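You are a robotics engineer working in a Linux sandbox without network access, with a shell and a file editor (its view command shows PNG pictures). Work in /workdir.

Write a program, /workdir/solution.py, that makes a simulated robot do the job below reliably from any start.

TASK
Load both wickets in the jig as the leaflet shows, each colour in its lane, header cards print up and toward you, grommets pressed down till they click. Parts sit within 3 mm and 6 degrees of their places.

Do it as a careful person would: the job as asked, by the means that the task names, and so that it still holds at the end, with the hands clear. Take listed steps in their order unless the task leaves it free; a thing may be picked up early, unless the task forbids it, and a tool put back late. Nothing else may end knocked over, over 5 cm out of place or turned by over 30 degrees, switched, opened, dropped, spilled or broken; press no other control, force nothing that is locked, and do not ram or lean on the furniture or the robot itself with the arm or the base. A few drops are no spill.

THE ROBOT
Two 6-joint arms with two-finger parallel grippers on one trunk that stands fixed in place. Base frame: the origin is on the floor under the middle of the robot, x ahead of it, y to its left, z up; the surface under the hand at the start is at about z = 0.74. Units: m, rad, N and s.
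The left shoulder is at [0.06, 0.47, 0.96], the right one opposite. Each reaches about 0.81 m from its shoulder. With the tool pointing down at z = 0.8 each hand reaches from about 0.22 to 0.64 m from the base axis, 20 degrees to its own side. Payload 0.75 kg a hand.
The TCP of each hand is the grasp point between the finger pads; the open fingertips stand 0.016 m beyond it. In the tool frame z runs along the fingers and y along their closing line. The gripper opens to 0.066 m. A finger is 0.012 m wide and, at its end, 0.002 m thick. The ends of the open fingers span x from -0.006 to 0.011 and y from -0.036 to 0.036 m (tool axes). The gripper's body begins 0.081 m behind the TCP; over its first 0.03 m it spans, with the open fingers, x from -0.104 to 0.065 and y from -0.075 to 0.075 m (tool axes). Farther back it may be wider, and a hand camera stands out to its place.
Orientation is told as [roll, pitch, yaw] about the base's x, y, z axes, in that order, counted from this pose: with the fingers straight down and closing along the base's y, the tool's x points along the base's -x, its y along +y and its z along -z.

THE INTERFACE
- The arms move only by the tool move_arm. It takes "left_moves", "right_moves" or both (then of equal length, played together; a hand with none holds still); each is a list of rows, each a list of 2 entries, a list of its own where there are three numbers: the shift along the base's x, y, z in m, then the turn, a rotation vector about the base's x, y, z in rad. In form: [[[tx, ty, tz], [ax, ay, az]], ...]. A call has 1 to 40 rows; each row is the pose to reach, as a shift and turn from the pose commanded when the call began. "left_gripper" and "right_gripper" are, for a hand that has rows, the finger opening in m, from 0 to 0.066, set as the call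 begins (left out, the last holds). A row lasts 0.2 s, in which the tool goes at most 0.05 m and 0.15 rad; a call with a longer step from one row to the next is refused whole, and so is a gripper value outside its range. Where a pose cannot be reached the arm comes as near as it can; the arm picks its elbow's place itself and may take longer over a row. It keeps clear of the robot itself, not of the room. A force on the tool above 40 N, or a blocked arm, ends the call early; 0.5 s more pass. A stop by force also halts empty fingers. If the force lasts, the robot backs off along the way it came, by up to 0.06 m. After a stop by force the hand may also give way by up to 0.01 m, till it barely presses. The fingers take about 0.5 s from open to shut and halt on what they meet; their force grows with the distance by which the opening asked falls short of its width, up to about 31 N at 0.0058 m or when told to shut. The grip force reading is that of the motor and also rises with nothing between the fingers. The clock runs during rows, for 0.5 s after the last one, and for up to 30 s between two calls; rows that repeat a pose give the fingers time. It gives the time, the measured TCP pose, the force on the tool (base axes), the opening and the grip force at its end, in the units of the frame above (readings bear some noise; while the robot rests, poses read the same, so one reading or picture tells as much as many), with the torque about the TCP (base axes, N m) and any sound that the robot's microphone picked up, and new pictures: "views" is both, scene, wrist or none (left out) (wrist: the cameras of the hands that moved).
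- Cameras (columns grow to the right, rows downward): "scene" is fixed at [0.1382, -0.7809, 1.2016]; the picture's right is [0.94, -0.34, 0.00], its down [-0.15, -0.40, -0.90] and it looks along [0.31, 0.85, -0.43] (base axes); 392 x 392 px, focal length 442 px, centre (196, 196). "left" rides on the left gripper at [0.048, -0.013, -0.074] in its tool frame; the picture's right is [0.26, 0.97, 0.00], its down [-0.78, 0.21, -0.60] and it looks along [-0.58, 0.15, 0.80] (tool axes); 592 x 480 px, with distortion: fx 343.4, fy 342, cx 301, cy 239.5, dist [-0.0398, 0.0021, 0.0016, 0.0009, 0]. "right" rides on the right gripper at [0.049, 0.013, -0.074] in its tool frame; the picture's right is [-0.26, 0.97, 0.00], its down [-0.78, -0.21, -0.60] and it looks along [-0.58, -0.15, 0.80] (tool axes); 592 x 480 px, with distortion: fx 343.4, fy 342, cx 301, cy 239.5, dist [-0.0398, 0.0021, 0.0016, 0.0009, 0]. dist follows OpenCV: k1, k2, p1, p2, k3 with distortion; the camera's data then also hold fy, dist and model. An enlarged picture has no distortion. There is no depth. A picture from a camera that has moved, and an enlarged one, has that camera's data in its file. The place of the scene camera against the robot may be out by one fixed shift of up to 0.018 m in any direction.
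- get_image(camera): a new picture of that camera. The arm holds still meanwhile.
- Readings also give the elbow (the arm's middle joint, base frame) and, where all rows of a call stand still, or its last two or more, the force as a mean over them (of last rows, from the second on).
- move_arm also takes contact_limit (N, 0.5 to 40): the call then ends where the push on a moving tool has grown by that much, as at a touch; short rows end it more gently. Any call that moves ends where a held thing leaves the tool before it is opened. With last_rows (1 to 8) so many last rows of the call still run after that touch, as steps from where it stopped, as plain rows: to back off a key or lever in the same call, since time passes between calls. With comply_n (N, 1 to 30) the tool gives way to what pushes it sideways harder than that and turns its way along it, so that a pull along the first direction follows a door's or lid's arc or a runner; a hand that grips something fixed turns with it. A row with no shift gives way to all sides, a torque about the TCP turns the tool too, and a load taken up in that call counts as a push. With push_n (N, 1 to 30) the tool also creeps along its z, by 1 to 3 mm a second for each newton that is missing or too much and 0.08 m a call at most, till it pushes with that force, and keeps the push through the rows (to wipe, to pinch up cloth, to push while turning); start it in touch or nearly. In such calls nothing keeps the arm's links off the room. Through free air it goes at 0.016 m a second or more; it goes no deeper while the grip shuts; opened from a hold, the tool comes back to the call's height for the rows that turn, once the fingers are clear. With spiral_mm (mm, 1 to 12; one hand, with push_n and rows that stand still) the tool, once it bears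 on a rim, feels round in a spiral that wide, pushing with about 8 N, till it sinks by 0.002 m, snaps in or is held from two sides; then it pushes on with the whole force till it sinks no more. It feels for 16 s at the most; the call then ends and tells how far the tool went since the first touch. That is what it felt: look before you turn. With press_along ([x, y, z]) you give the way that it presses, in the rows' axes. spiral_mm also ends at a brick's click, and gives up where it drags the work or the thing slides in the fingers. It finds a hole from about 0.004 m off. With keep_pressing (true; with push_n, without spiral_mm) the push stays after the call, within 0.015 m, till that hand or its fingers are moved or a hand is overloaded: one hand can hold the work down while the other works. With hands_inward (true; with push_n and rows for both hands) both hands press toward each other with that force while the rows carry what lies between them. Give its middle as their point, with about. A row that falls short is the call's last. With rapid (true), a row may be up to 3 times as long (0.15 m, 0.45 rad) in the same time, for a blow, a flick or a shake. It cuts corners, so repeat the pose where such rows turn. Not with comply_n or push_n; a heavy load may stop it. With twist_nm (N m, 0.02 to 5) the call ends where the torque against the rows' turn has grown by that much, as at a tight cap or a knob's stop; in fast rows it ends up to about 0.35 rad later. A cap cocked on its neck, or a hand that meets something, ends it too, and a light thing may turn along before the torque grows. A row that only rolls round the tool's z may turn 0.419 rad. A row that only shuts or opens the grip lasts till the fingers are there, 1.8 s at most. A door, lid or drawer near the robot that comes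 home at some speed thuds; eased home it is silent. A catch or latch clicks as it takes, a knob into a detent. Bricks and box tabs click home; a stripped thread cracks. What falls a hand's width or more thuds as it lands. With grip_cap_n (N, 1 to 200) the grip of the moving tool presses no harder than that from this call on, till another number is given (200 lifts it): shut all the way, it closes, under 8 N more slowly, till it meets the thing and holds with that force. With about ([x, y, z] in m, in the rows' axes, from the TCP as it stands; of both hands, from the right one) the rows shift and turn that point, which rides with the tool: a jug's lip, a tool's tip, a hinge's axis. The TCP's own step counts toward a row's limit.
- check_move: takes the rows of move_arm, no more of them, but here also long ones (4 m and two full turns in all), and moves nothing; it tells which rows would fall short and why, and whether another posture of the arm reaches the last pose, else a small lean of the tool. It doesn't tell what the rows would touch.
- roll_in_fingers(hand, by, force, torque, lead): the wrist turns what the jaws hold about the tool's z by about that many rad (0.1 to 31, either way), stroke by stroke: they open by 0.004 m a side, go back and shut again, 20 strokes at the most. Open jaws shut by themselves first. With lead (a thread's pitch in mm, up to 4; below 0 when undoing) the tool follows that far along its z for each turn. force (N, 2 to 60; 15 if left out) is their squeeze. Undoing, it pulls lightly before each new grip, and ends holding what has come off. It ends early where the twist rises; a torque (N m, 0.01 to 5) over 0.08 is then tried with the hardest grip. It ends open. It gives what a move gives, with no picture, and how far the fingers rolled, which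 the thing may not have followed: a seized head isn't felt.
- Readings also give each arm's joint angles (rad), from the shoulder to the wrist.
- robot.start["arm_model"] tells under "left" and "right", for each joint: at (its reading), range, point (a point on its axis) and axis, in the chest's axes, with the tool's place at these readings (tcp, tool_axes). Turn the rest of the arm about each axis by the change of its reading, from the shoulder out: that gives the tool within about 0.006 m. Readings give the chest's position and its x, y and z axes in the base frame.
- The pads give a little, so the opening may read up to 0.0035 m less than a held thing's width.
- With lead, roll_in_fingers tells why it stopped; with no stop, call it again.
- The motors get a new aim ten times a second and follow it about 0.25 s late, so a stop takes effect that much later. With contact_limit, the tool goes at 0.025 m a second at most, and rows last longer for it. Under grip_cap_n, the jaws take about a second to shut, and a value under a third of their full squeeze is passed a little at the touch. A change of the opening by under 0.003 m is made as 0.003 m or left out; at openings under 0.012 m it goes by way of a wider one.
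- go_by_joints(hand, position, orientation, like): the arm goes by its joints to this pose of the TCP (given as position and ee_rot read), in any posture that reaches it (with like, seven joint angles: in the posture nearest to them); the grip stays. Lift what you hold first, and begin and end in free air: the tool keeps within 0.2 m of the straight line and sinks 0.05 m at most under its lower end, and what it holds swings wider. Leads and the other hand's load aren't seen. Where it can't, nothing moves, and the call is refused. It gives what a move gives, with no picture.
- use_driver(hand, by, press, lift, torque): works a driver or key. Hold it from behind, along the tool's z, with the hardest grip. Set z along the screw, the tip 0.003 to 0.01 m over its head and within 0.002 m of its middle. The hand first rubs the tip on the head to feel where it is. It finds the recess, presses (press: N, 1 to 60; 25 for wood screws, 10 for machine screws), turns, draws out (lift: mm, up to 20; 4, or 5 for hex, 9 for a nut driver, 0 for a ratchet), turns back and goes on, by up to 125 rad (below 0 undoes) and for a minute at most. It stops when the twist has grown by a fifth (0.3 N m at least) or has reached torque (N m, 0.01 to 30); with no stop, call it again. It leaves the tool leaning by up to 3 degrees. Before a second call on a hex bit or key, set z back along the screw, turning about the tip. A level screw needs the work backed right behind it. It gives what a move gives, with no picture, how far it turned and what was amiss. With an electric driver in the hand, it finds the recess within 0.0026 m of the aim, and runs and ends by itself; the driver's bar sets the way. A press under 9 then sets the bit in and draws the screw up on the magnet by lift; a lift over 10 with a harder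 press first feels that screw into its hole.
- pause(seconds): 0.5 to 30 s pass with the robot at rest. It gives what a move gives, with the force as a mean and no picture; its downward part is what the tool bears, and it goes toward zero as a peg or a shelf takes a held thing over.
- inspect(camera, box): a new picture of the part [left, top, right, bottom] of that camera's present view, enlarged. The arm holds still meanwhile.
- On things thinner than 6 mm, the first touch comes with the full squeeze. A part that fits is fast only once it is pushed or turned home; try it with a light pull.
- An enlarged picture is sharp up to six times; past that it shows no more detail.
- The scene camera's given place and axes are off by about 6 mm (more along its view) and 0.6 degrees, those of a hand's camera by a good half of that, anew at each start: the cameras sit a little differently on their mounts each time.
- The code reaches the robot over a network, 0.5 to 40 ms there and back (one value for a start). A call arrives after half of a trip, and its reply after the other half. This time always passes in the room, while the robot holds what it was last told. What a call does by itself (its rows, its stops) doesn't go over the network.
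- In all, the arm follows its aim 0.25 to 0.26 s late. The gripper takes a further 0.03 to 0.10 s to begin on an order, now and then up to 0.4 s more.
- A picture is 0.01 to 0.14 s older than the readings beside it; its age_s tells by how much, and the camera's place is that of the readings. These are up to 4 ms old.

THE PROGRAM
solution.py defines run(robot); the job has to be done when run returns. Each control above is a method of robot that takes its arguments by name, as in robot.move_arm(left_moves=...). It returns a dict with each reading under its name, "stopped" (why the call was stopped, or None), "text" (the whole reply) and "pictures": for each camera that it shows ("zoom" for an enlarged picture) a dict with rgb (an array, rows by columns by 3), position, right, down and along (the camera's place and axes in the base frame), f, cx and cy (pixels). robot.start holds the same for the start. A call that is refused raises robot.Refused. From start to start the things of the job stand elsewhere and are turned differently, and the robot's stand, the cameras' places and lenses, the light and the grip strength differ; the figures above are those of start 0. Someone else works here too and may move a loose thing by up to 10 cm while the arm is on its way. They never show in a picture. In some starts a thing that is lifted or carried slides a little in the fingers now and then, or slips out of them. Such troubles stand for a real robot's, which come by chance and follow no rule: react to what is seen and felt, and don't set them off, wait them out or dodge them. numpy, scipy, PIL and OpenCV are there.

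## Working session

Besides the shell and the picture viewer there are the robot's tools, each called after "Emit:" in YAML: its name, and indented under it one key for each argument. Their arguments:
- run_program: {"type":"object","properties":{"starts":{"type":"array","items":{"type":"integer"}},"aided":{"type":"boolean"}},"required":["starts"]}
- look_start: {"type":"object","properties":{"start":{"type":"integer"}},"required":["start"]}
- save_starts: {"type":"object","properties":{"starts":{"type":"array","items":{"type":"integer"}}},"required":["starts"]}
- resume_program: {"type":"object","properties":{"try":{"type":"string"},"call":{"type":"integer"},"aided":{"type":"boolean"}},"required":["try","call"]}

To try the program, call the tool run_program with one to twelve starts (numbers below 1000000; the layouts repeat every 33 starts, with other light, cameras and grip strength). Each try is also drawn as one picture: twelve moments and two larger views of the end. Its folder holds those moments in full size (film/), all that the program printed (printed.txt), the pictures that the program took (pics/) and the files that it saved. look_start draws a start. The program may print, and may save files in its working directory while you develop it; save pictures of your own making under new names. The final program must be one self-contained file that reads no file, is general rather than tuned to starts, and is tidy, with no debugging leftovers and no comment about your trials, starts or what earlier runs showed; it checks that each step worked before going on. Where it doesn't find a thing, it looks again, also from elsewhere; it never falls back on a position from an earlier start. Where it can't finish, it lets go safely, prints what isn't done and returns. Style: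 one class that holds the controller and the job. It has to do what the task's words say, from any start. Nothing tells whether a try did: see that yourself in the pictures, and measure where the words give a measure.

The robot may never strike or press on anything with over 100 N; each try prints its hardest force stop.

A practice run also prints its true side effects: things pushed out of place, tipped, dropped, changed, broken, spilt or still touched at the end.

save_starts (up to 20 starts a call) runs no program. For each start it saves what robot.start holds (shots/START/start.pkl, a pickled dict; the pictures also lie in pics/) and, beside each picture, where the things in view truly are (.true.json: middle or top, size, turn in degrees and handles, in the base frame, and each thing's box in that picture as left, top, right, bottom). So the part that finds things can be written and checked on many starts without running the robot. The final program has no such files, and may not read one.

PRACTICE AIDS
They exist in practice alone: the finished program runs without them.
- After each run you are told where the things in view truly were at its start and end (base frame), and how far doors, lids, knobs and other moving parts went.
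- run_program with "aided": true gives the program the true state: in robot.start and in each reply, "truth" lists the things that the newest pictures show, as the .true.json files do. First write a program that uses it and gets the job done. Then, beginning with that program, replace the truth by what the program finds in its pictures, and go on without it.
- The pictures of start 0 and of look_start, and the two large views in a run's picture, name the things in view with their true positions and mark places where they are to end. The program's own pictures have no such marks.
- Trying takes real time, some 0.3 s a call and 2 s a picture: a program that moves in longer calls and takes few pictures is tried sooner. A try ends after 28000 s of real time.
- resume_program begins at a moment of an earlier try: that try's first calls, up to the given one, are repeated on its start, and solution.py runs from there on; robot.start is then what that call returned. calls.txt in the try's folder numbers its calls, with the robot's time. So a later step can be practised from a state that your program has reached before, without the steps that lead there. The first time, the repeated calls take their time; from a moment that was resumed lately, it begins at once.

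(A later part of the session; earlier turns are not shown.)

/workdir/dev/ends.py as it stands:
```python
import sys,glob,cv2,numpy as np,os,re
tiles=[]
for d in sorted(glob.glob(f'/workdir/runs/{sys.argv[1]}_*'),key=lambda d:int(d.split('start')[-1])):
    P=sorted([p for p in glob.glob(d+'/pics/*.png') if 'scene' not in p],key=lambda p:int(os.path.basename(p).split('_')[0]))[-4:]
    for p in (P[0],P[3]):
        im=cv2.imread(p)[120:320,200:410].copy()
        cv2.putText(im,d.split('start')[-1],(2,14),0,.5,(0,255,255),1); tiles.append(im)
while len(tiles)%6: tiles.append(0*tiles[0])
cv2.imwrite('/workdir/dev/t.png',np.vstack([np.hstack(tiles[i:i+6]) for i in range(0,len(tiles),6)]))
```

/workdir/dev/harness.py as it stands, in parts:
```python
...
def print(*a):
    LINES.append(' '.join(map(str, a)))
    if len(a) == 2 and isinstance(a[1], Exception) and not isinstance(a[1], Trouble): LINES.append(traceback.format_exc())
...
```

Emit:
run_program:
  starts: [345,347,348,349,352,354,355,356,357,359,361,364]

```text
start 345: the program ran to its end; ended at 1234 s after 842 calls; force stops 0; side effects: none; picture: runs/070_start345/film.png
truly, at the start (base frame, m): wire wicket middle [0.54, 0.186, 0.786], turned -61.0 degrees; backing card middle [0.344, 0.397, 0.756], turned -99.0 degrees; blue bag wad middle [0.344, 0.152, 0.747], turned -106.0 degrees; blue bag wad middle [0.351, 0.263, 0.747], turned -84.0 degrees; header card middle [0.494, 0.373, 0.756], turned -99.0 degrees; wire wicket middle [0.507, -0.226, 0.786], turned -78.0 degrees; backing card middle [0.48, -0.351, 0.756], turned -97.0 degrees; pink bag wad middle [0.313, -0.164, 0.747], turned -96.0 degrees; pink bag wad middle [0.365, -0.261, 0.747], turned -88.0 degrees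; header card middle [0.631, -0.369, 0.756], turned -97.0 degrees; rubber grommet middle [0.547, 0.114, 0.746], turned -31.0 degrees; rubber grommet middle [0.703, 0.316, 0.746], turned 68.0 degrees; rubber grommet middle [0.621, -0.096, 0.746], turned -30.0 degrees; rubber grommet middle [0.576, -0.18, 0.746], turned -38.0 degrees; wire holder middle [0.507, -0.226, 0.753], turned -78.0 degrees; card rest middle [0.527, -0.357, 0.747], turned -97.0 degrees
truly, at the end (base frame, m): wire wicket middle [0.48, 0.053, 0.786], turned -90.0 degrees; backing card middle [0.402, 0.053, 0.768], turned -90.0 degrees; blue bag wad middle [0.403, 0.052, 0.777], turned -90.0 degrees; blue bag wad middle [0.403, 0.052, 0.791], turned -90.0 degrees; header card middle [0.475, 0.052, 0.8], turned -90.0 degrees; wire wicket middle [0.48, -0.052, 0.786], turned -90.0 degrees; backing card middle [0.402, -0.052, 0.768], turned -90.0 degrees; pink bag wad middle [0.402, -0.052, 0.777], turned -90.0 degrees; pink bag wad middle [0.402, -0.052, 0.791], turned -90.0 degrees; header card middle [0.475, -0.052, 0.8], turned -90.0 degrees; rubber grommet middle [0.48, 0.037, 0.808], turned -74.0 degrees; rubber grommet middle [0.48, 0.069, 0.808], turned 36.0 degrees; rubber grommet middle [0.48, -0.068, 0.809], turned -24.0 degrees; card rest middle [0.39, 0.39, 0.747], turned -99.0 degrees; card rest middle [0.527, -0.357, 0.747], turned -97.0 degrees; wire holder middle [0.506, -0.227, 0.753], turned -78.0 degrees
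Done: both wickets are loaded.

start 347: the program ran to its end; ended at 1334 s after 914 calls; force stops 0; side effects: none; picture: runs/070_start347/film.png
truly, at the start (base frame, m): wire wicket middle [0.536, 0.251, 0.786], turned -83.0 degrees; backing card middle [0.403, 0.479, 0.756], turned -96.0 degrees; blue bag wad middle [0.343, 0.281, 0.747], turned -93.0 degrees; blue bag wad middle [0.295, 0.368, 0.747], turned -94.0 degrees; header card middle [0.554, 0.462, 0.756], turned -96.0 degrees; wire wicket middle [0.561, -0.022, 0.786], turned -122.0 degrees; backing card middle [0.355, -0.244, 0.756], turned -87.0 degrees; pink bag wad middle [0.369, -0.062, 0.747], turned -90.0 degrees; pink bag wad middle [0.31, -0.142, 0.747], turned -94.0 degrees; header card middle [0.506, -0.235, 0.756], turned -87.0 degrees; rubber grommet middle [0.237, 0.129, 0.746], turned -127.0 degrees; rubber grommet middle [0.57, 0.361, 0.746], turned -152.0 degrees; rubber grommet middle [0.318, -0.361, 0.746], turned -103.0 degrees; rubber grommet middle [0.631, -0.098, 0.746], turned -146.0 degrees; card rest middle [0.401, -0.241, 0.747], turned -87.0 degrees; wire holder middle [0.561, -0.022, 0.753], turned -122.0 degrees
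truly, at the end (base frame, m): wire wicket middle [0.48, 0.152, 0.786], turned -90.0 degrees; backing card middle [0.403, 0.151, 0.768], turned -90.0 degrees; blue bag wad middle [0.403, 0.152, 0.777], turned -90.0 degrees; blue bag wad middle [0.403, 0.152, 0.791], turned -90.0 degrees; header card middle [0.475, 0.152, 0.8], turned -90.0 degrees; wire wicket middle [0.48, 0.048, 0.786], turned -90.0 degrees; backing card middle [0.402, 0.048, 0.768], turned -90.0 degrees; pink bag wad middle [0.403, 0.048, 0.777], turned -90.0 degrees; pink bag wad middle [0.403, 0.048, 0.791], turned -90.0 degrees; header card middle [0.475, 0.048, 0.8], turned -90.0 degrees; rubber grommet middle [0.48, 0.136, 0.808], turned -8.0 degrees; rubber grommet middle [0.48, 0.032, 0.808], turned 132.0 degrees; rubber grommet middle [0.48, 0.064, 0.808], turned -118.0 degrees; card rest middle [0.45, 0.474, 0.747], turned -96.0 degrees; card rest middle [0.401, -0.241, 0.747], turned -87.0 degrees
Done: both wickets are loaded.

start 348: the program ran to its end; ended at 1462 s after 993 calls; force stops 0; side effects: none; picture: runs/070_start348/film.png
truly, at the start (base frame, m): wire wicket middle [0.589, 0.222, 0.786], turned -108.0 degrees; backing card middle [0.364, 0.446, 0.756], turned -91.0 degrees; blue bag wad middle [0.296, 0.274, 0.747], turned -92.0 degrees; blue bag wad middle [0.44, 0.352, 0.747], turned 89.0 degrees; header card middle [0.516, 0.445, 0.756], turned -91.0 degrees; wire wicket middle [0.552, -0.109, 0.786], turned -104.0 degrees; backing card middle [0.472, -0.27, 0.756], turned -85.0 degrees; pink bag wad middle [0.372, -0.063, 0.747], turned 101.0 degrees; pink bag wad middle [0.337, -0.169, 0.747], turned -87.0 degrees; header card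 middle [0.623, -0.256, 0.756], turned -85.0 degrees; rubber grommet middle [0.378, 0.506, 0.746], turned -157.0 degrees; rubber grommet middle [0.498, -0.197, 0.746], turned -26.0 degrees; wire holder middle [0.552, -0.109, 0.753], turned -104.0 degrees; wire holder middle [0.589, 0.222, 0.753], turned -108.0 degrees; card rest middle [0.518, -0.266, 0.747], turned -85.0 degrees; card rest middle [0.411, 0.446, 0.747], turned -91.0 degrees
truly, at the end (base frame, m): wire wicket middle [0.48, 0.152, 0.786], turned -90.0 degrees; backing card middle [0.402, 0.152, 0.768], turned -90.0 degrees; blue bag wad middle [0.403, 0.152, 0.777], turned -90.0 degrees; blue bag wad middle [0.403, 0.152, 0.791], turned -90.0 degrees; header card middle [0.475, 0.152, 0.8], turned -90.0 degrees; wire wicket middle [0.48, 0.049, 0.786], turned -90.0 degrees; backing card middle [0.403, 0.048, 0.768], turned -90.0 degrees; pink bag wad middle [0.403, 0.048, 0.791], turned -90.0 degrees; pink bag wad middle [0.403, 0.049, 0.777], turned -90.0 degrees; header card middle [0.474, 0.048, 0.8], turned -90.0 degrees; rubber grommet middle [0.48, 0.136, 0.808], turned 148.0 degrees; rubber grommet middle [0.48, 0.065, 0.808], turned 27.0 degrees; rubber grommet middle [0.48, 0.033, 0.808], turned -148.0 degrees; card rest middle [0.411, 0.446, 0.747], turned -91.0 degrees; card rest middle [0.518, -0.266, 0.747], turned -85.0 degrees
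Done: both wickets are loaded.

start 349: the program ran to its end; ended at 1434 s after 965 calls; force stops 0; side effects: none; picture: runs/070_start349/film.png
truly, at the start (base frame, m): wire wicket middle [0.484, 0.151, 0.786], turned -110.0 degrees; backing card middle [0.314, 0.282, 0.756], turned -89.0 degrees; blue bag wad middle [0.337, 0.119, 0.747], turned 95.0 degrees; blue bag wad middle [0.338, 0.203, 0.747], turned -91.0 degrees; header card middle [0.466, 0.285, 0.756], turned -89.0 degrees; wire wicket middle [0.548, -0.257, 0.786], turned -93.0 degrees; backing card middle [0.408, -0.386, 0.756], turned -93.0 degrees; pink bag wad middle [0.36, -0.184, 0.747], turned -88.0 degrees; pink bag wad middle [0.32, -0.289, 0.747], turned -98.0 degrees; header card middle [0.56, -0.393, 0.756], turned -93.0 degrees; rubber grommet middle [0.324, 0.346, 0.746], turned -85.0 degrees; rubber grommet middle [0.426, -0.464, 0.746], turned 112.0 degrees; rubber grommet middle [0.593, -0.015, 0.746], turned 170.0 degrees; card rest middle [0.455, -0.388, 0.747], turned -93.0 degrees; wire holder middle [0.548, -0.257, 0.753], turned -93.0 degrees; wire holder middle [0.484, 0.151, 0.753], turned -110.0 degrees
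truly, at the end (base frame, m): wire wicket middle [0.48, 0.002, 0.786], turned -90.0 degrees; blue bag wad middle [0.403, 0.003, 0.791], turned -91.0 degrees; blue bag wad middle [0.403, 0.002, 0.777], turned -90.0 degrees; header card middle [0.475, 0.002, 0.8], turned -91.0 degrees; backing card middle [0.403, -0.102, 0.768], turned -90.0 degrees; pink bag wad middle [0.402, -0.102, 0.791], turned -90.0 degrees; pink bag wad middle [0.402, -0.102, 0.777], turned -90.0 degrees; header card middle [0.475, -0.102, 0.8], turned -90.0 degrees; rubber grommet middle [0.48, 0.018, 0.808], turned -3.0 degrees; rubber grommet middle [0.48, -0.014, 0.808], turned -176.0 degrees; rubber grommet middle [0.48, -0.086, 0.809], turned 91.0 degrees; card rest middle [0.455, -0.388, 0.747], turned -93.0 degrees; card rest middle [0.361, 0.283, 0.747], turned -89.0 degrees
Trouble: the grommet isn't where it was
Done: both wickets are loaded.

start 352: the program ran to its end; ended at 1550 s after 1049 calls; force stops 1, the hardest at 45 N; side effects: none; picture: runs/070_start352/film.png
truly, at the start (base frame, m): wire wicket middle [0.572, 0.256, 0.786], turned -78.0 degrees; backing card middle [0.396, 0.458, 0.756], turned -92.0 degrees; blue bag wad middle [0.408, 0.236, 0.747], turned -94.0 degrees; blue bag wad middle [0.385, 0.35, 0.747], turned 75.0 degrees; header card middle [0.548, 0.453, 0.756], turned -92.0 degrees; wire wicket middle [0.623, -0.086, 0.786], turned -66.0 degrees; backing card middle [0.398, -0.245, 0.756], turned -90.0 degrees; pink bag wad middle [0.4, -0.058, 0.747], turned -82.0 degrees; pink bag wad middle [0.431, -0.161, 0.747], turned -86.0 degrees; header card middle [0.55, -0.245, 0.756], turned -90.0 degrees; rubber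 grommet middle [0.463, 0.516, 0.746], turned 27.0 degrees; rubber grommet middle [0.642, -0.328, 0.746], turned 176.0 degrees; rubber grommet middle [0.594, -0.024, 0.746], turned -20.0 degrees; wire holder middle [0.572, 0.256, 0.753], turned -78.0 degrees; card rest middle [0.445, -0.245, 0.747], turned -90.0 degrees; wire holder middle [0.623, -0.086, 0.753], turned -66.0 degrees
truly, at the end (base frame, m): wire wicket middle [0.53, 0.152, 0.786], turned -90.0 degrees; backing card middle [0.453, 0.152, 0.768], turned -90.0 degrees; blue bag wad middle [0.453, 0.152, 0.791], turned -90.0 degrees; blue bag wad middle [0.453, 0.152, 0.777], turned -90.0 degrees; header card middle [0.525, 0.151, 0.8], turned -90.0 degrees; wire wicket middle [0.53, 0.048, 0.786], turned -90.0 degrees; backing card middle [0.452, 0.047, 0.768], turned -90.0 degrees; pink bag wad middle [0.452, 0.048, 0.777], turned -90.0 degrees; pink bag wad middle [0.452, 0.048, 0.791], turned -90.0 degrees; header card middle [0.525, 0.048, 0.8], turned -90.0 degrees; rubber grommet middle [0.53, 0.136, 0.808], turned -118.0 degrees; rubber grommet middle [0.53, 0.032, 0.808], turned 164.0 degrees; rubber grommet middle [0.53, 0.064, 0.808], turned 133.0 degrees; card rest middle [0.443, 0.456, 0.747], turned -92.0 degrees; card rest middle [0.445, -0.245, 0.747], turned -90.0 degrees
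Trouble: the left arm was stopped: stopped in row 6 (left hand): the force on the tool passed its limit at 45 N (the readings are from after the stop); the commanded pose is now the measured one
Trouble: the right arm stays off its aim
Done: both wickets are loaded.

start 354: the program ran to its end; ended at 1405 s after 986 calls; force stops 0; side effects: none; picture: runs/070_start354/film.png
truly, at the start (base frame, m): wire wicket middle [0.538, 0.314, 0.786], turned -117.0 degrees; backing card middle [0.313, 0.467, 0.756], turned -85.0 degrees; blue bag wad middle [0.339, 0.274, 0.747], turned -86.0 degrees; blue bag wad middle [0.346, 0.364, 0.747], turned -84.0 degrees; header card middle [0.465, 0.48, 0.756], turned -85.0 degrees; wire wicket middle [0.448, -0.053, 0.786], turned -92.0 degrees; backing card middle [0.379, -0.28, 0.756], turned -87.0 degrees; pink bag wad middle [0.297, -0.045, 0.747], turned -91.0 degrees; pink bag wad middle [0.347, -0.144, 0.747], turned -88.0 degrees; header card middle [0.53, -0.272, 0.756], turned -87.0 degrees; rubber grommet middle [0.553, 0.12, 0.746], turned 146.0 degrees; rubber grommet middle [0.578, -0.209, 0.746], turned 174.0 degrees; rubber grommet middle [0.47, -0.123, 0.746], turned -151.0 degrees; wire holder middle [0.448, -0.053, 0.753], turned -92.0 degrees; card rest middle [0.425, -0.278, 0.747], turned -87.0 degrees
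truly, at the end (base frame, m): backing card middle [0.402, 0.152, 0.768], turned -90.0 degrees; blue bag wad middle [0.403, 0.153, 0.777], turned -91.0 degrees; blue bag wad middle [0.403, 0.152, 0.791], turned -90.0 degrees; header card middle [0.475, 0.151, 0.8], turned -90.0 degrees; wire wicket middle [0.48, 0.048, 0.786], turned -90.0 degrees; pink bag wad middle [0.403, 0.047, 0.777], turned -90.0 degrees; pink bag wad middle [0.402, 0.048, 0.791], turned -90.0 degrees; header card middle [0.474, 0.048, 0.8], turned -90.0 degrees; rubber grommet middle [0.48, 0.136, 0.809], turned 159.0 degrees; rubber grommet middle [0.48, 0.032, 0.808], turned -165.0 degrees; rubber grommet middle [0.48, 0.064, 0.808], turned -93.0 degrees; card rest middle [0.36, 0.471, 0.747], turned -85.0 degrees; card rest middle [0.425, -0.278, 0.747], turned -87.0 degrees; wire holder middle [0.535, 0.315, 0.753], turned -117.0 degrees
Trouble: the header isn't where it was
Done: both wickets are loaded.

start 355: the program ran to its end; ended at 1353 s after 923 calls; force stops 0; side effects: none; picture: runs/070_start355/film.png
truly, at the start (base frame, m): wire wicket middle [0.528, 0.173, 0.786], turned -77.0 degrees; backing card middle [0.37, 0.336, 0.756], turned -83.0 degrees; blue bag wad middle [0.305, 0.088, 0.747], turned -95.0 degrees; blue bag wad middle [0.381, 0.187, 0.747], turned -100.0 degrees; header card middle [0.521, 0.355, 0.756], turned -83.0 degrees; wire wicket middle [0.491, -0.282, 0.786], turned -59.0 degrees; backing card middle [0.298, -0.411, 0.756], turned -93.0 degrees; pink bag wad middle [0.334, -0.218, 0.747], turned -85.0 degrees; pink bag wad middle [0.45, -0.506, 0.747], turned 89.0 degrees; header card middle [0.45, -0.419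, 0.756], turned -93.0 degrees; rubber grommet middle [0.498, 0.107, 0.746], turned -55.0 degrees; rubber grommet middle [0.549, -0.024, 0.746], turned 59.0 degrees; rubber grommet middle [0.521, -0.413, 0.746], turned -92.0 degrees; rubber grommet middle [0.533, -0.193, 0.746], turned -111.0 degrees; wire holder middle [0.491, -0.282, 0.753], turned -59.0 degrees; card rest middle [0.345, -0.413, 0.747], turned -93.0 degrees
truly, at the end (base frame, m): wire wicket middle [0.48, 0.002, 0.786], turned -90.0 degrees; blue bag wad middle [0.403, 0.0, 0.791], turned -89.0 degrees; blue bag wad middle [0.403, 0.001, 0.777], turned -90.0 degrees; header card middle [0.475, 0.002, 0.8], turned -89.0 degrees; backing card middle [0.403, -0.103, 0.768], turned -90.0 degrees; pink bag wad middle [0.403, -0.103, 0.777], turned -90.0 degrees; pink bag wad middle [0.403, -0.103, 0.791], turned -90.0 degrees; header card middle [0.475, -0.102, 0.8], turned -90.0 degrees; rubber grommet middle [0.48, -0.014, 0.808], turned -95.0 degrees; rubber grommet middle [0.48, 0.018, 0.808], turned 14.0 degrees; card rest middle [0.345, -0.413, 0.747], turned -93.0 degrees; card rest middle [0.416, 0.342, 0.747], turned -83.0 degrees; wire holder middle [0.488, -0.284, 0.753], turned -59.0 degrees
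Trouble: the blue isn't where it was
Done: both wickets are loaded.

start 356: the program ran to its end; ended at 1271 s after 873 calls; force stops 0; side effects: none; picture: runs/070_start356/film.png
truly, at the start (base frame, m): wire wicket middle [0.518, 0.191, 0.786], turned -109.0 degrees; backing card middle [0.438, 0.399, 0.756], turned -87.0 degrees; blue bag wad middle [0.375, 0.213, 0.747], turned 79.0 degrees; blue bag wad middle [0.368, 0.313, 0.747], turned -91.0 degrees; header card middle [0.59, 0.408, 0.756], turned -87.0 degrees; wire wicket middle [0.528, -0.143, 0.786], turned -99.0 degrees; backing card middle [0.312, -0.332, 0.756], turned -103.0 degrees; pink bag wad middle [0.307, -0.092, 0.747], turned -93.0 degrees; pink bag wad middle [0.376, -0.172, 0.747], turned -90.0 degrees; header card middle [0.46, -0.367, 0.756], turned -103.0 degrees; rubber grommet middle [0.548, 0.334, 0.746], turned 33.0 degrees; rubber grommet middle [0.321, 0.471, 0.746], turned -125.0 degrees; rubber grommet middle [0.247, 0.116, 0.746], turned -120.0 degrees; rubber grommet middle [0.59, -0.169, 0.746], turned -42.0 degrees; wire holder middle [0.528, -0.143, 0.753], turned -99.0 degrees; card rest middle [0.358, -0.342, 0.747], turned -103.0 degrees
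truly, at the end (base frame, m): wire wicket middle [0.48, 0.102, 0.786], turned -90.0 degrees; backing card middle [0.402, 0.102, 0.768], turned -90.0 degrees; blue bag wad middle [0.402, 0.103, 0.791], turned -90.0 degrees; blue bag wad middle [0.403, 0.102, 0.777], turned -90.0 degrees; header card middle [0.474, 0.102, 0.8], turned -90.0 degrees; wire wicket middle [0.48, -0.002, 0.786], turned -90.0 degrees; pink bag wad middle [0.402, -0.003, 0.791], turned -90.0 degrees; pink bag wad middle [0.402, -0.002, 0.777], turned -90.0 degrees; header card middle [0.474, -0.003, 0.8], turned -90.0 degrees; rubber grommet middle [0.48, 0.118, 0.808], turned -50.0 degrees; rubber grommet middle [0.48, 0.014, 0.808], turned -8.0 degrees; rubber grommet middle [0.48, -0.018, 0.808], turned -27.0 degrees; card rest middle [0.357, -0.342, 0.747], turned -103.0 degrees; card rest middle [0.485, 0.401, 0.747], turned -87.0 degrees
Done: both wickets are loaded.

start 357: the program ran to its end; ended at 1365 s after 951 calls; force stops 0; side effects: none; picture: runs/070_start357/film.png
truly, at the start (base frame, m): wire wicket middle [0.534, 0.319, 0.786], turned -58.0 degrees; backing card middle [0.303, 0.454, 0.756], turned -95.0 degrees; blue bag wad middle [0.305, 0.269, 0.747], turned -88.0 degrees; blue bag wad middle [0.343, 0.357, 0.747], turned -86.0 degrees; header card middle [0.454, 0.441, 0.756], turned -95.0 degrees; wire wicket middle [0.495, -0.085, 0.786], turned -86.0 degrees; backing card middle [0.367, -0.259, 0.756], turned -94.0 degrees; pink bag wad middle [0.33, -0.065, 0.747], turned -79.0 degrees; pink bag wad middle [0.347, -0.169, 0.747], turned -92.0 degrees; header card middle [0.519, -0.268, 0.756], turned -94.0 degrees; rubber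 grommet middle [0.551, 0.104, 0.746], turned 166.0 degrees; rubber grommet middle [0.626, -0.17, 0.746], turned 172.0 degrees; rubber grommet middle [0.351, -0.328, 0.746], turned 35.0 degrees; card rest middle [0.414, -0.262, 0.747], turned -94.0 degrees; wire holder middle [0.495, -0.085, 0.753], turned -86.0 degrees; wire holder middle [0.534, 0.319, 0.753], turned -58.0 degrees
truly, at the end (base frame, m): wire wicket middle [0.48, 0.152, 0.786], turned -89.0 degrees; backing card middle [0.402, 0.153, 0.768], turned -90.0 degrees; blue bag wad middle [0.403, 0.152, 0.777], turned -90.0 degrees; blue bag wad middle [0.402, 0.152, 0.791], turned -90.0 degrees; header card middle [0.474, 0.152, 0.8], turned -90.0 degrees; wire wicket middle [0.48, 0.048, 0.786], turned -90.0 degrees; backing card middle [0.403, 0.049, 0.768], turned -90.0 degrees; pink bag wad middle [0.403, 0.048, 0.777], turned -90.0 degrees; pink bag wad middle [0.402, 0.047, 0.791], turned -90.0 degrees; header card middle [0.474, 0.047, 0.8], turned -90.0 degrees; rubber grommet middle [0.48, 0.136, 0.808], turned -159.0 degrees; rubber grommet middle [0.48, 0.064, 0.808], turned -156.0 degrees; rubber grommet middle [0.48, 0.032, 0.808], turned -120.0 degrees; card rest middle [0.349, 0.45, 0.747], turned -95.0 degrees; card rest middle [0.414, -0.262, 0.747], turned -94.0 degrees; wire holder middle [0.531, 0.32, 0.753], turned -58.0 degrees
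Done: both wickets are loaded.

start 359: the program ran to its end; ended at 1459 s after 989 calls; force stops 0; side effects: none; picture: runs/070_start359/film.png
truly, at the start (base frame, m): wire wicket middle [0.595, 0.194, 0.786], turned -70.0 degrees; backing card middle [0.347, 0.447, 0.756], turned -86.0 degrees; blue bag wad middle [0.339, 0.246, 0.747], turned -101.0 degrees; blue bag wad middle [0.328, 0.348, 0.747], turned -87.0 degrees; header card middle [0.499, 0.456, 0.756], turned -86.0 degrees; wire wicket middle [0.512, -0.049, 0.786], turned -98.0 degrees; backing card middle [0.311, -0.272, 0.756], turned -93.0 degrees; pink bag wad middle [0.376, -0.056, 0.747], turned -95.0 degrees; pink bag wad middle [0.316, -0.156, 0.747], turned -82.0 degrees; header card middle [0.463, -0.279, 0.756], turned -93.0 degrees; rubber grommet middle [0.561, 0.086, 0.746], turned 39.0 degrees; rubber grommet middle [0.519, -0.256, 0.746], turned -164.0 degrees; card rest middle [0.358, -0.274, 0.747], turned -93.0 degrees; wire holder middle [0.512, -0.049, 0.753], turned -98.0 degrees; wire holder middle [0.595, 0.194, 0.753], turned -70.0 degrees; leaflet middle [0.745, 0.197, 0.873], turned -89.0 degrees
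truly, at the end (base frame, m): wire wicket middle [0.48, 0.152, 0.786], turned -90.0 degrees; backing card middle [0.402, 0.152, 0.768], turned -90.0 degrees; blue bag wad middle [0.402, 0.152, 0.777], turned -90.0 degrees; blue bag wad middle [0.402, 0.153, 0.791], turned -90.0 degrees; header card middle [0.474, 0.152, 0.8], turned -90.0 degrees; wire wicket middle [0.48, 0.048, 0.786], turned -90.0 degrees; backing card middle [0.402, 0.048, 0.768], turned -90.0 degrees; pink bag wad middle [0.403, 0.048, 0.777], turned -90.0 degrees; pink bag wad middle [0.402, 0.047, 0.791], turned -90.0 degrees; header card middle [0.475, 0.048, 0.8], turned -90.0 degrees; rubber grommet middle [0.48, 0.136, 0.808], turned 98.0 degrees; rubber grommet middle [0.48, 0.032, 0.808], turned 9.0 degrees; rubber grommet middle [0.48, 0.064, 0.808], turned -101.0 degrees; card rest middle [0.394, 0.45, 0.747], turned -86.0 degrees; card rest middle [0.358, -0.274, 0.747], turned -93.0 degrees
Trouble: the grommet isn't where it was
Done: both wickets are loaded.

start 361: the program ran to its end; ended at 1506 s after 1023 calls; force stops 0; side effects: none; picture: runs/070_start361/film.png
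truly, at the start (base frame, m): wire wicket middle [0.601, 0.227, 0.786], turned -82.0 degrees; backing card middle [0.353, 0.457, 0.756], turned -82.0 degrees; blue bag wad middle [0.368, 0.256, 0.747], turned -86.0 degrees; blue bag wad middle [0.329, 0.358, 0.747], turned -84.0 degrees; header card middle [0.504, 0.478, 0.756], turned -82.0 degrees; wire wicket middle [0.617, -0.003, 0.786], turned -76.0 degrees; backing card middle [0.378, -0.257, 0.756], turned -101.0 degrees; pink bag wad middle [0.328, -0.057, 0.747], turned -84.0 degrees; pink bag wad middle [0.323, -0.163, 0.747], turned -88.0 degrees; header card middle [0.527, -0.287, 0.756], turned -101.0 degrees; rubber grommet middle [0.429, 0.573, 0.746], turned 97.0 degrees; rubber grommet middle [0.454, 0.343, 0.746], turned 155.0 degrees; rubber grommet middle [0.586, 0.124, 0.746], turned -131.0 degrees; rubber grommet middle [0.466, -0.112, 0.746], turned 131.0 degrees; card rest middle [0.424, -0.266, 0.747], turned -101.0 degrees; wire holder middle [0.601, 0.227, 0.753], turned -82.0 degrees
truly, at the end (base frame, m): backing card middle [0.402, 0.152, 0.768], turned -90.0 degrees; blue bag wad middle [0.403, 0.152, 0.777], turned -90.0 degrees; blue bag wad middle [0.403, 0.152, 0.791], turned -90.0 degrees; header card middle [0.475, 0.152, 0.8], turned -90.0 degrees; wire wicket middle [0.48, 0.048, 0.786], turned -89.0 degrees; backing card middle [0.403, 0.048, 0.768], turned -90.0 degrees; pink bag wad middle [0.403, 0.048, 0.777], turned -90.0 degrees; pink bag wad middle [0.403, 0.048, 0.791], turned -90.0 degrees; header card middle [0.475, 0.048, 0.8], turned -90.0 degrees; rubber grommet middle [0.48, 0.136, 0.808], turned 137.0 degrees; rubber grommet middle [0.48, 0.064, 0.808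], turned -147.0 degrees; rubber grommet middle [0.48, 0.032, 0.808], turned 160.0 degrees; card rest middle [0.4, 0.464, 0.747], turned -82.0 degrees; card rest middle [0.424, -0.266, 0.747], turned -101.0 degrees
Trouble: the right arm was stopped: stopped in row 6 (right hand): the held thing left the tool; the commanded pose is now the measured one
Trouble: the grommet doesn't go in
Done: both wickets are loaded.

start 364: the program ran to its end; ended at 1425 s after 981 calls; force stops 0; side effects: none; picture: runs/070_start364/film.png
truly, at the start (base frame, m): wire wicket middle [0.534, 0.247, 0.786], turned -72.0 degrees; backing card middle [0.369, 0.451, 0.756], turned -94.0 degrees; blue bag wad middle [0.372, 0.236, 0.747], turned -87.0 degrees; blue bag wad middle [0.337, 0.36, 0.747], turned -86.0 degrees; header card middle [0.52, 0.44, 0.756], turned -94.0 degrees; wire wicket middle [0.553, -0.054, 0.786], turned -70.0 degrees; backing card middle [0.318, -0.258, 0.756], turned -117.0 degrees; pink bag wad middle [0.309, -0.047, 0.747], turned -91.0 degrees; pink bag wad middle [0.298, -0.13, 0.747], turned -90.0 degrees; header card middle [0.454, -0.328, 0.756], turned -117.0 degrees; rubber grommet middle [0.599, 0.387, 0.746], turned -29.0 degrees; rubber grommet middle [0.556, 0.014, 0.746], turned -151.0 degrees; rubber grommet middle [0.496, -0.045, 0.746], turned -155.0 degrees; wire holder middle [0.534, 0.247, 0.753], turned -72.0 degrees; wire holder middle [0.553, -0.054, 0.753], turned -70.0 degrees; card rest middle [0.36, -0.28, 0.747], turned -117.0 degrees
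truly, at the end (base frame, m): wire wicket middle [0.48, 0.153, 0.786], turned -90.0 degrees; backing card middle [0.403, 0.153, 0.768], turned -90.0 degrees; blue bag wad middle [0.402, 0.152, 0.791], turned -90.0 degrees; blue bag wad middle [0.402, 0.153, 0.777], turned -90.0 degrees; header card middle [0.474, 0.152, 0.8], turned -90.0 degrees; wire wicket middle [0.48, 0.048, 0.786], turned -91.0 degrees; backing card middle [0.402, 0.048, 0.768], turned -90.0 degrees; pink bag wad middle [0.403, 0.048, 0.777], turned -90.0 degrees; pink bag wad middle [0.402, 0.048, 0.791], turned -90.0 degrees; header card middle [0.474, 0.048, 0.8], turned -90.0 degrees; rubber grommet middle [0.48, 0.064, 0.808], turned -53.0 degrees; rubber grommet middle [0.479, 0.137, 0.809], turned 156.0 degrees; rubber grommet middle [0.479, 0.169, 0.809], turned 172.0 degrees; rubber grommet middle [0.48, 0.032, 0.808], turned -158.0 degrees; card rest middle [0.416, 0.448, 0.747], turned -94.0 degrees; card rest middle [0.36, -0.28, 0.747], turned -117.0 degrees
Done: both wickets are loaded.
```

```bash
cd /workdir; python dev/ends.py 070; cat dev/calls.py; cat dev/useq.py; head -5 runs/070_start352/calls.txt; grep -n -i "stop" runs/070_start352/calls.txt | head
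```

```text
import pickle,sys,numpy as np
run,a,b=sys.argv[1],int(sys.argv[2]),int(sys.argv[3])
L=pickle.load(open(f'/workdir/runs/{run}/log.pkl','rb'))['log']
for i in range(a,b+1):
    name,k,r=L[i]
    side='left' if 'left_moves' in k or k.get('hand')=='left' else 'right'
    mv=k.get(side+'_moves')
    print(i,name[:4],side[0],len(mv) if mv else '',(np.array(mv[-1][0])*1e3).round(1) if mv else '',{x:y for x,y in k.items() if 'moves' not in x and x not in('hand','position','orientation','like')},(np.array(r[side+'_position'])*1e3).round(1),r[side+'_wrist_force'],round(r[side+'_gripper_width']*1e3,1),r[side+'_grip_force'],(r.get('stopped') or '')[:50])
"""montage of an unlogged run's pictures by file number"""
import sys,glob,os,cv2,numpy as np
run=sys.argv[1]; lo,hi=map(int,sys.argv[2].split('-')); W=int(os.environ.get('W',6)); s=float(os.environ.get('S',.36)); ims=[]
F=sorted((int(os.path.basename(f).split('_')[0]),f) for f in glob.glob(f'/workdir/runs/{run}/pics/*.png'))
for n,f in F:
    if lo<=n<=hi:
        im=cv2.resize(cv2.imread(f),(int(592*s),int(480*s)),interpolation=cv2.INTER_AREA); cv2.putText(im,os.path.basename(f)[:-4],(2,14),0,.5,(0,255,255),1); ims.append(im)
print(len(ims),[n for n,f in F if lo<=n<=hi])
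while len(ims)%W: ims.append(0*ims[0])
cv2.imwrite('/workdir/dev/t.png',np.vstack([np.hstack(ims[i:i+W]) for i in range(0,len(ims),W)]))
1 0.8 s go_by_joints
2 1.5 s go_by_joints
3 4.6 s move_arm
4 6.5 s move_arm
5 7.2 s move_arm
```

View /workdir/dev/t.png

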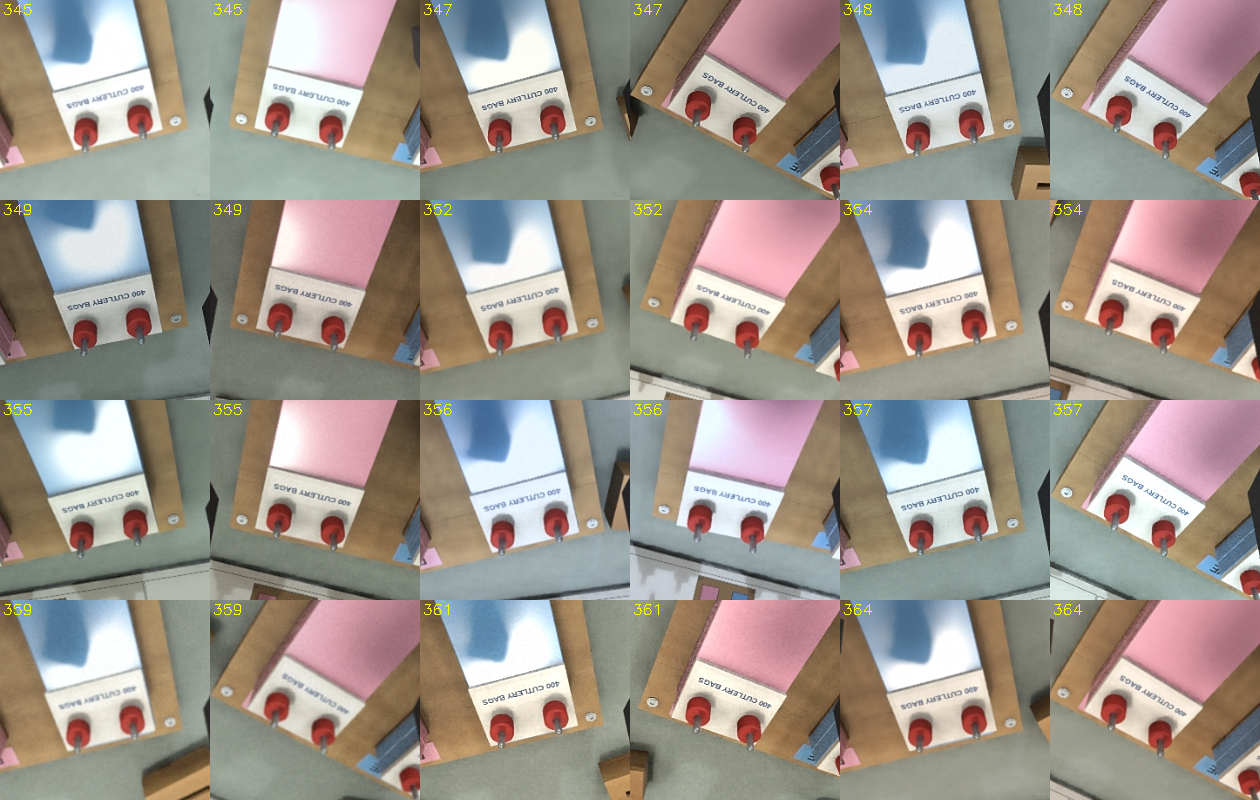

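```bash
cd /workdir; grep -n go_by runs/070_start352/calls.txt; cat runs/070_start352/printed.txt | cut -c1-200; ls runs/070_start352 runs/070_start352/film; ls runs/070_start352/pics | wc -l; cat runs/070_start352/pics/$(ls runs/070_start352/pics | grep json | sed -n 40p)
```

```text
1:1 0.8 s go_by_joints
2:2 1.5 s go_by_joints
434:434 663.7 s go_by_joints
451:451 695.4 s go_by_joints
843:843 1240.7 s go_by_joints
960:960 1415.7 s go_by_joints
Trouble: the left arm was stopped: stopped in row 6 (left hand): the force on the tool passed its limit at 45 N (the readings are from after the stop); the commanded pose is now the measured one
Trouble: the right arm stays off its aim
Done: both wickets are loaded.
runs/070_start352:
calls.txt
film
film.png
pics
printed.txt
solution.py

runs/070_start352/film:
00_0s.png
01_47s.png
02_85s.png
03_172s.png
04_267s.png
05_368s.png
06_563s.png
07_735s.png
08_906s.png
09_1117s.png
10_1304s.png
11_1550s.png
314
{"position": [0.3761, -0.0936, 0.831], "right": [0.1484, 0.9788, 0.1417], "down": [0.3674, -0.1876, 0.9109], "along": [0.9181, -0.0831, -0.3875], "f": 343.4, "cx": 301.0, "cy": 239.5, "fy": 342.0, "dist": [-0.0398, 0.0021, 0.0016, 0.0009, 0], "model": "radial", "age_s": 0.024}
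```

```bash
cd /workdir; sed -n 405,456p runs/070_start352/calls.txt | awk '{printf "%s:%s ", $1,$2}'; echo; S=0.42 W=6 python dev/useq.py 070_start352 64-87
```

```text
405:623.6 406:627.4 407:628.3 408:629.3 409:630.2 410:631.1 411:632.1 412:633.0 413:633.9 414:634.9 415:635.8 416:636.8 417:638.1 418:639.4 419:641.8 420:642.9 421:643.6 422:645.8 423:646.6 424:650.6 425:652.1 426:653.4 427:654.2 428:655.0 429:656.3 430:658.0 431:659.8 432:661.3 433:663.0 434:663.7 435:664.9 436:666.0 437:668.4 438:669.5 439:673.6 440:675.2 441:675.9 442:676.8 443:678.4 444:679.8 445:681.3 446:682.9 447:683.8 448:685.5 449:690.1 450:694.6 451:695.4 452:696.7 453:697.8 454:700.2 455:701.7 456:702.4 
9 [65, 67, 71, 73, 76, 78, 80, 83, 85]
```

View /workdir/dev/t.png

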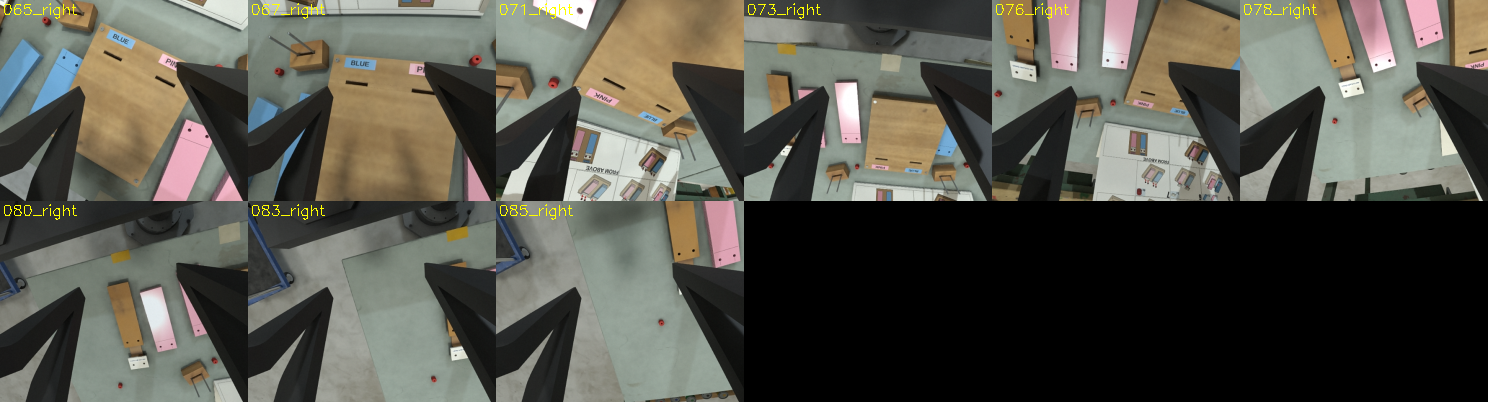

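```bash
cd /workdir; S=0.5 W=5 python dev/useq.py 070_start352 405-500
```

```text
10 [406, 418, 423, 450, 467, 469, 473, 474, 488, 489]
```

View /workdir/dev/t.png

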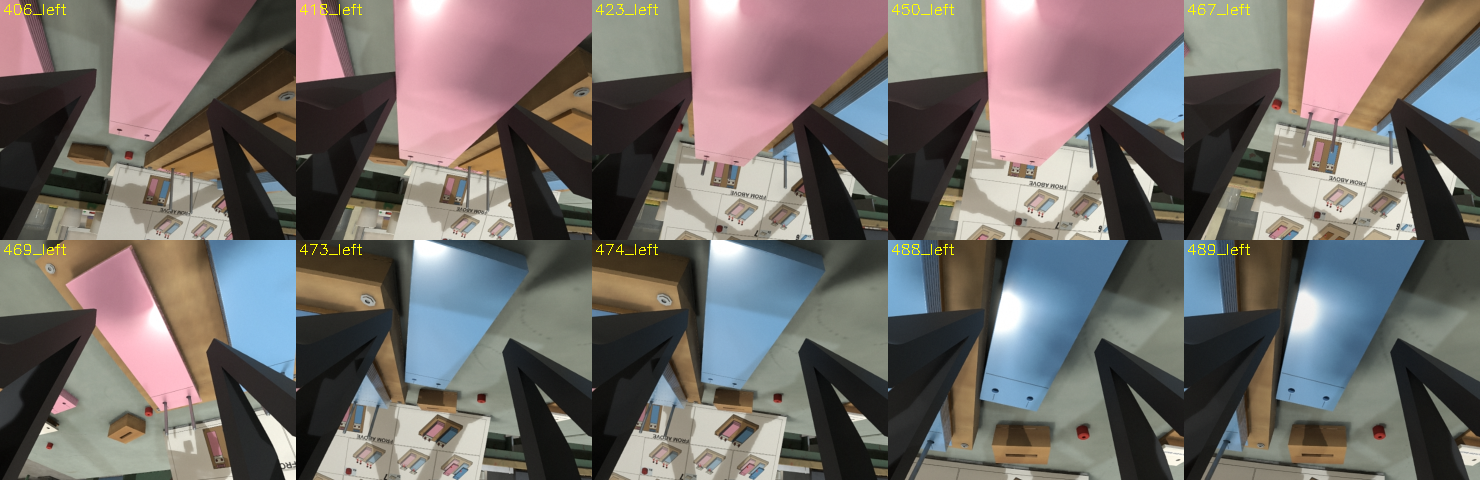

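```bash
cd /workdir; sed -n '835,846p;950,964p' runs/070_start352/calls.txt | awk '{printf "%s:%s ", $1,$2}'; echo; cat > solution.py <<'EOF'
def run(robot):
    s = robot.start
    print({k: s[k] for k in s if k.startswith(('stopped', 'time', 'left_pos', 'left_ee', 'left_wrist', 'left_grip', 'left_j', 'left_el', 'right_pos', 'right_ee', 'right_grip', 'right_wrist', 'right_j'))})
    for c in ('scene', 'left', 'right'):
        robot.get_image(camera=c)
EOF
```

```text
835:1222.8 836:1224.2 837:1225.0 838:1230.8 839:1235.7 840:1237.3 841:1238.6 842:1239.9 843:1240.7 844:1242.0 845:1242.8 846:1243.6 950:1395.8 951:1397.4 952:1399.3 953:1401.4 954:1404.0 955:1404.7 956:1410.4 957:1411.9 958:1413.4 959:1414.9 960:1415.7 961:1417.0 962:1418.5 963:1420.2 964:1421.7 
```

Emit:
resume_program:
  try: "070_start352"
  call: 450

```text
start 352: the program ran to its end; ended at 695 s after 3 calls; force stops 1, the hardest at 45 N; side effects: wk wad00 is still touched; picture: runs/071_start352/film.png
truly, at the start (base frame, m): wire wicket middle [0.572, 0.256, 0.786], turned -78.0 degrees; backing card middle [0.396, 0.458, 0.756], turned -92.0 degrees; blue bag wad middle [0.408, 0.236, 0.747], turned -94.0 degrees; blue bag wad middle [0.385, 0.35, 0.747], turned 75.0 degrees; header card middle [0.548, 0.453, 0.756], turned -92.0 degrees; wire wicket middle [0.623, -0.086, 0.786], turned -66.0 degrees; backing card middle [0.398, -0.245, 0.756], turned -90.0 degrees; pink bag wad middle [0.4, -0.058, 0.747], turned -82.0 degrees; pink bag wad middle [0.431, -0.161, 0.747], turned -86.0 degrees; header card middle [0.55, -0.245, 0.756], turned -90.0 degrees; rubber grommet middle [0.463, 0.516, 0.746], turned 27.0 degrees; rubber grommet middle [0.642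, -0.328, 0.746], turned 176.0 degrees; rubber grommet middle [0.594, -0.024, 0.746], turned -20.0 degrees; wire holder middle [0.572, 0.256, 0.753], turned -78.0 degrees; card rest middle [0.445, -0.245, 0.747], turned -90.0 degrees; wire holder middle [0.623, -0.086, 0.753], turned -66.0 degrees
truly, at the end (base frame, m): backing card middle [0.453, 0.152, 0.768], turned -90.0 degrees; blue bag wad middle [0.41, 0.254, 0.747], turned -94.0 degrees; blue bag wad middle [0.453, 0.152, 0.777], turned -90.0 degrees; header card middle [0.548, 0.453, 0.756], turned -92.0 degrees; pink bag wad middle [0.452, 0.048, 0.777], turned -90.0 degrees; pink bag wad middle [0.431, -0.161, 0.747], turned -86.0 degrees; header card middle [0.55, -0.245, 0.756], turned -90.0 degrees; wire holder middle [0.572, 0.256, 0.753], turned -78.0 degrees; card rest middle [0.443, 0.456, 0.747], turned -92.0 degrees; leaflet middle [0.765, 0.181, 0.873], turned -89.0 degrees; wire holder middle [0.624, -0.087, 0.753], turned -66.0 degrees; card rest middle [0.445, -0.245, 0.747], turned -90.0 degrees
{'stopped': None, 'time_s': 694.6, 'left_position': [0.4132, 0.2582, 0.771], 'left_ee_rot': [-0.054, 0.009, -0.023], 'left_wrist_force': [4.0, -5.7, 6.7], 'left_gripper_width': 0.0, 'left_grip_force': 22.7, 'left_joint angles': [0.515, 0.529, 0.0, 1.857, 0.077, 0.74, 0.435], 'left_elbow': [0.236, 0.37, 1.189], 'right_position': [0.2739, -0.5224, 1.0031], 'right_ee_rot': [-0.021, -0.028, 0.002], 'right_wrist_force': [0.1, -0.4, 0.3], 'right_gripper_width': 0.0659, 'right_grip_force': 0.0, 'right_joint angles': [-0.227, -0.466, 0.0, 2.211, -0.016, 1.365, -0.225]}
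```

Emit:
resume_program:
  try: "070_start352"
  call: 433

```text
start 352: the program ran to its end; ended at 663 s after 3 calls; force stops 1, the hardest at 45 N; side effects: none; picture: runs/072_start352/film.png
truly, at the start (base frame, m): wire wicket middle [0.572, 0.256, 0.786], turned -78.0 degrees; backing card middle [0.396, 0.458, 0.756], turned -92.0 degrees; blue bag wad middle [0.408, 0.236, 0.747], turned -94.0 degrees; blue bag wad middle [0.385, 0.35, 0.747], turned 75.0 degrees; header card middle [0.548, 0.453, 0.756], turned -92.0 degrees; wire wicket middle [0.623, -0.086, 0.786], turned -66.0 degrees; backing card middle [0.398, -0.245, 0.756], turned -90.0 degrees; pink bag wad middle [0.4, -0.058, 0.747], turned -82.0 degrees; pink bag wad middle [0.431, -0.161, 0.747], turned -86.0 degrees; header card middle [0.55, -0.245, 0.756], turned -90.0 degrees; rubber grommet middle [0.463, 0.516, 0.746], turned 27.0 degrees; rubber grommet middle [0.642, -0.328, 0.746], turned 176.0 degrees; rubber grommet middle [0.594, -0.024, 0.746], turned -20.0 degrees; wire holder middle [0.572, 0.256, 0.753], turned -78.0 degrees; card rest middle [0.445, -0.245, 0.747], turned -90.0 degrees; wire holder middle [0.623, -0.086, 0.753], turned -66.0 degrees
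truly, at the end (base frame, m): wire wicket middle [0.53, 0.152, 0.786], turned -90.0 degrees; backing card middle [0.453, 0.152, 0.768], turned -90.0 degrees; blue bag wad middle [0.408, 0.236, 0.747], turned -94.0 degrees; blue bag wad middle [0.453, 0.152, 0.777], turned -90.0 degrees; header card middle [0.548, 0.453, 0.756], turned -92.0 degrees; pink bag wad middle [0.452, 0.048, 0.777], turned -90.0 degrees; pink bag wad middle [0.431, -0.161, 0.747], turned -86.0 degrees; header card middle [0.55, -0.245, 0.756], turned -90.0 degrees; rubber grommet middle [0.538, 0.323, 0.746], turned -91.0 degrees; wire holder middle [0.572, 0.256, 0.753], turned -78.0 degrees; card rest middle [0.443, 0.456, 0.747], turned -92.0 degrees; leaflet middle [0.765, 0.181, 0.873], turned -89.0 degrees; card rest middle [0.445, -0.245, 0.747], turned -90.0 degrees; wire holder middle [0.624, -0.087, 0.753], turned -66.0 degrees
{'stopped': 'stopped in row 6 (left hand): the force on the tool passed its limit at 45 N (the readings are from after the stop); the commanded pose is now the measured one', 'time_s': 663.0, 'left_position': [0.3462, 0.2471, 0.7683], 'left_ee_rot': [0.012, -0.429, -0.103], 'left_wrist_force': [-5.2, 5.8, 8.5], 'left_gripper_width': 0.0648, 'left_grip_force': 0.0, 'left_joint angles': [0.819, 0.368, 0.0, 2.311, -1.133, 0.318, 1.784], 'left_elbow': [0.172, 0.351, 1.218], 'right_position': [0.2739, -0.5224, 1.0031], 'right_ee_rot': [-0.021, -0.028, 0.002], 'right_wrist_force': [0.1, -0.4, 0.3], 'right_gripper_width': 0.0659, 'right_grip_force': 0.0, 'right_joint angles': [-0.227, -0.466, 0.0, 2.211, -0.016, 1.365, -0.227], 'stopped in row 6 (left hand)': 'the force on the tool passed its limit at 45 N (the readings are from after the stop); the commanded pose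 is now the measured one'}
```

```bash
cd /workdir; cp dev/final_v4.py solution.py; ls runs/072_start352/pics; python - <<'EOF'
import cv2,glob,numpy as np
F=sorted(glob.glob('/workdir/runs/072_start352/pics/*.png')); print(F)
ims=[cv2.resize(cv2.imread(f),(592,480)) for f in F if 'right' not in f][-2:]
cv2.imwrite('/workdir/dev/t.png',np.hstack(ims))
EOF
```

```text
482_scene.json
482_scene.png
483_left.json
483_left.png
484_right.json
484_right.png
['/workdir/runs/072_start352/pics/482_scene.png', '/workdir/runs/072_start352/pics/483_left.png', '/workdir/runs/072_start352/pics/484_right.png']
```

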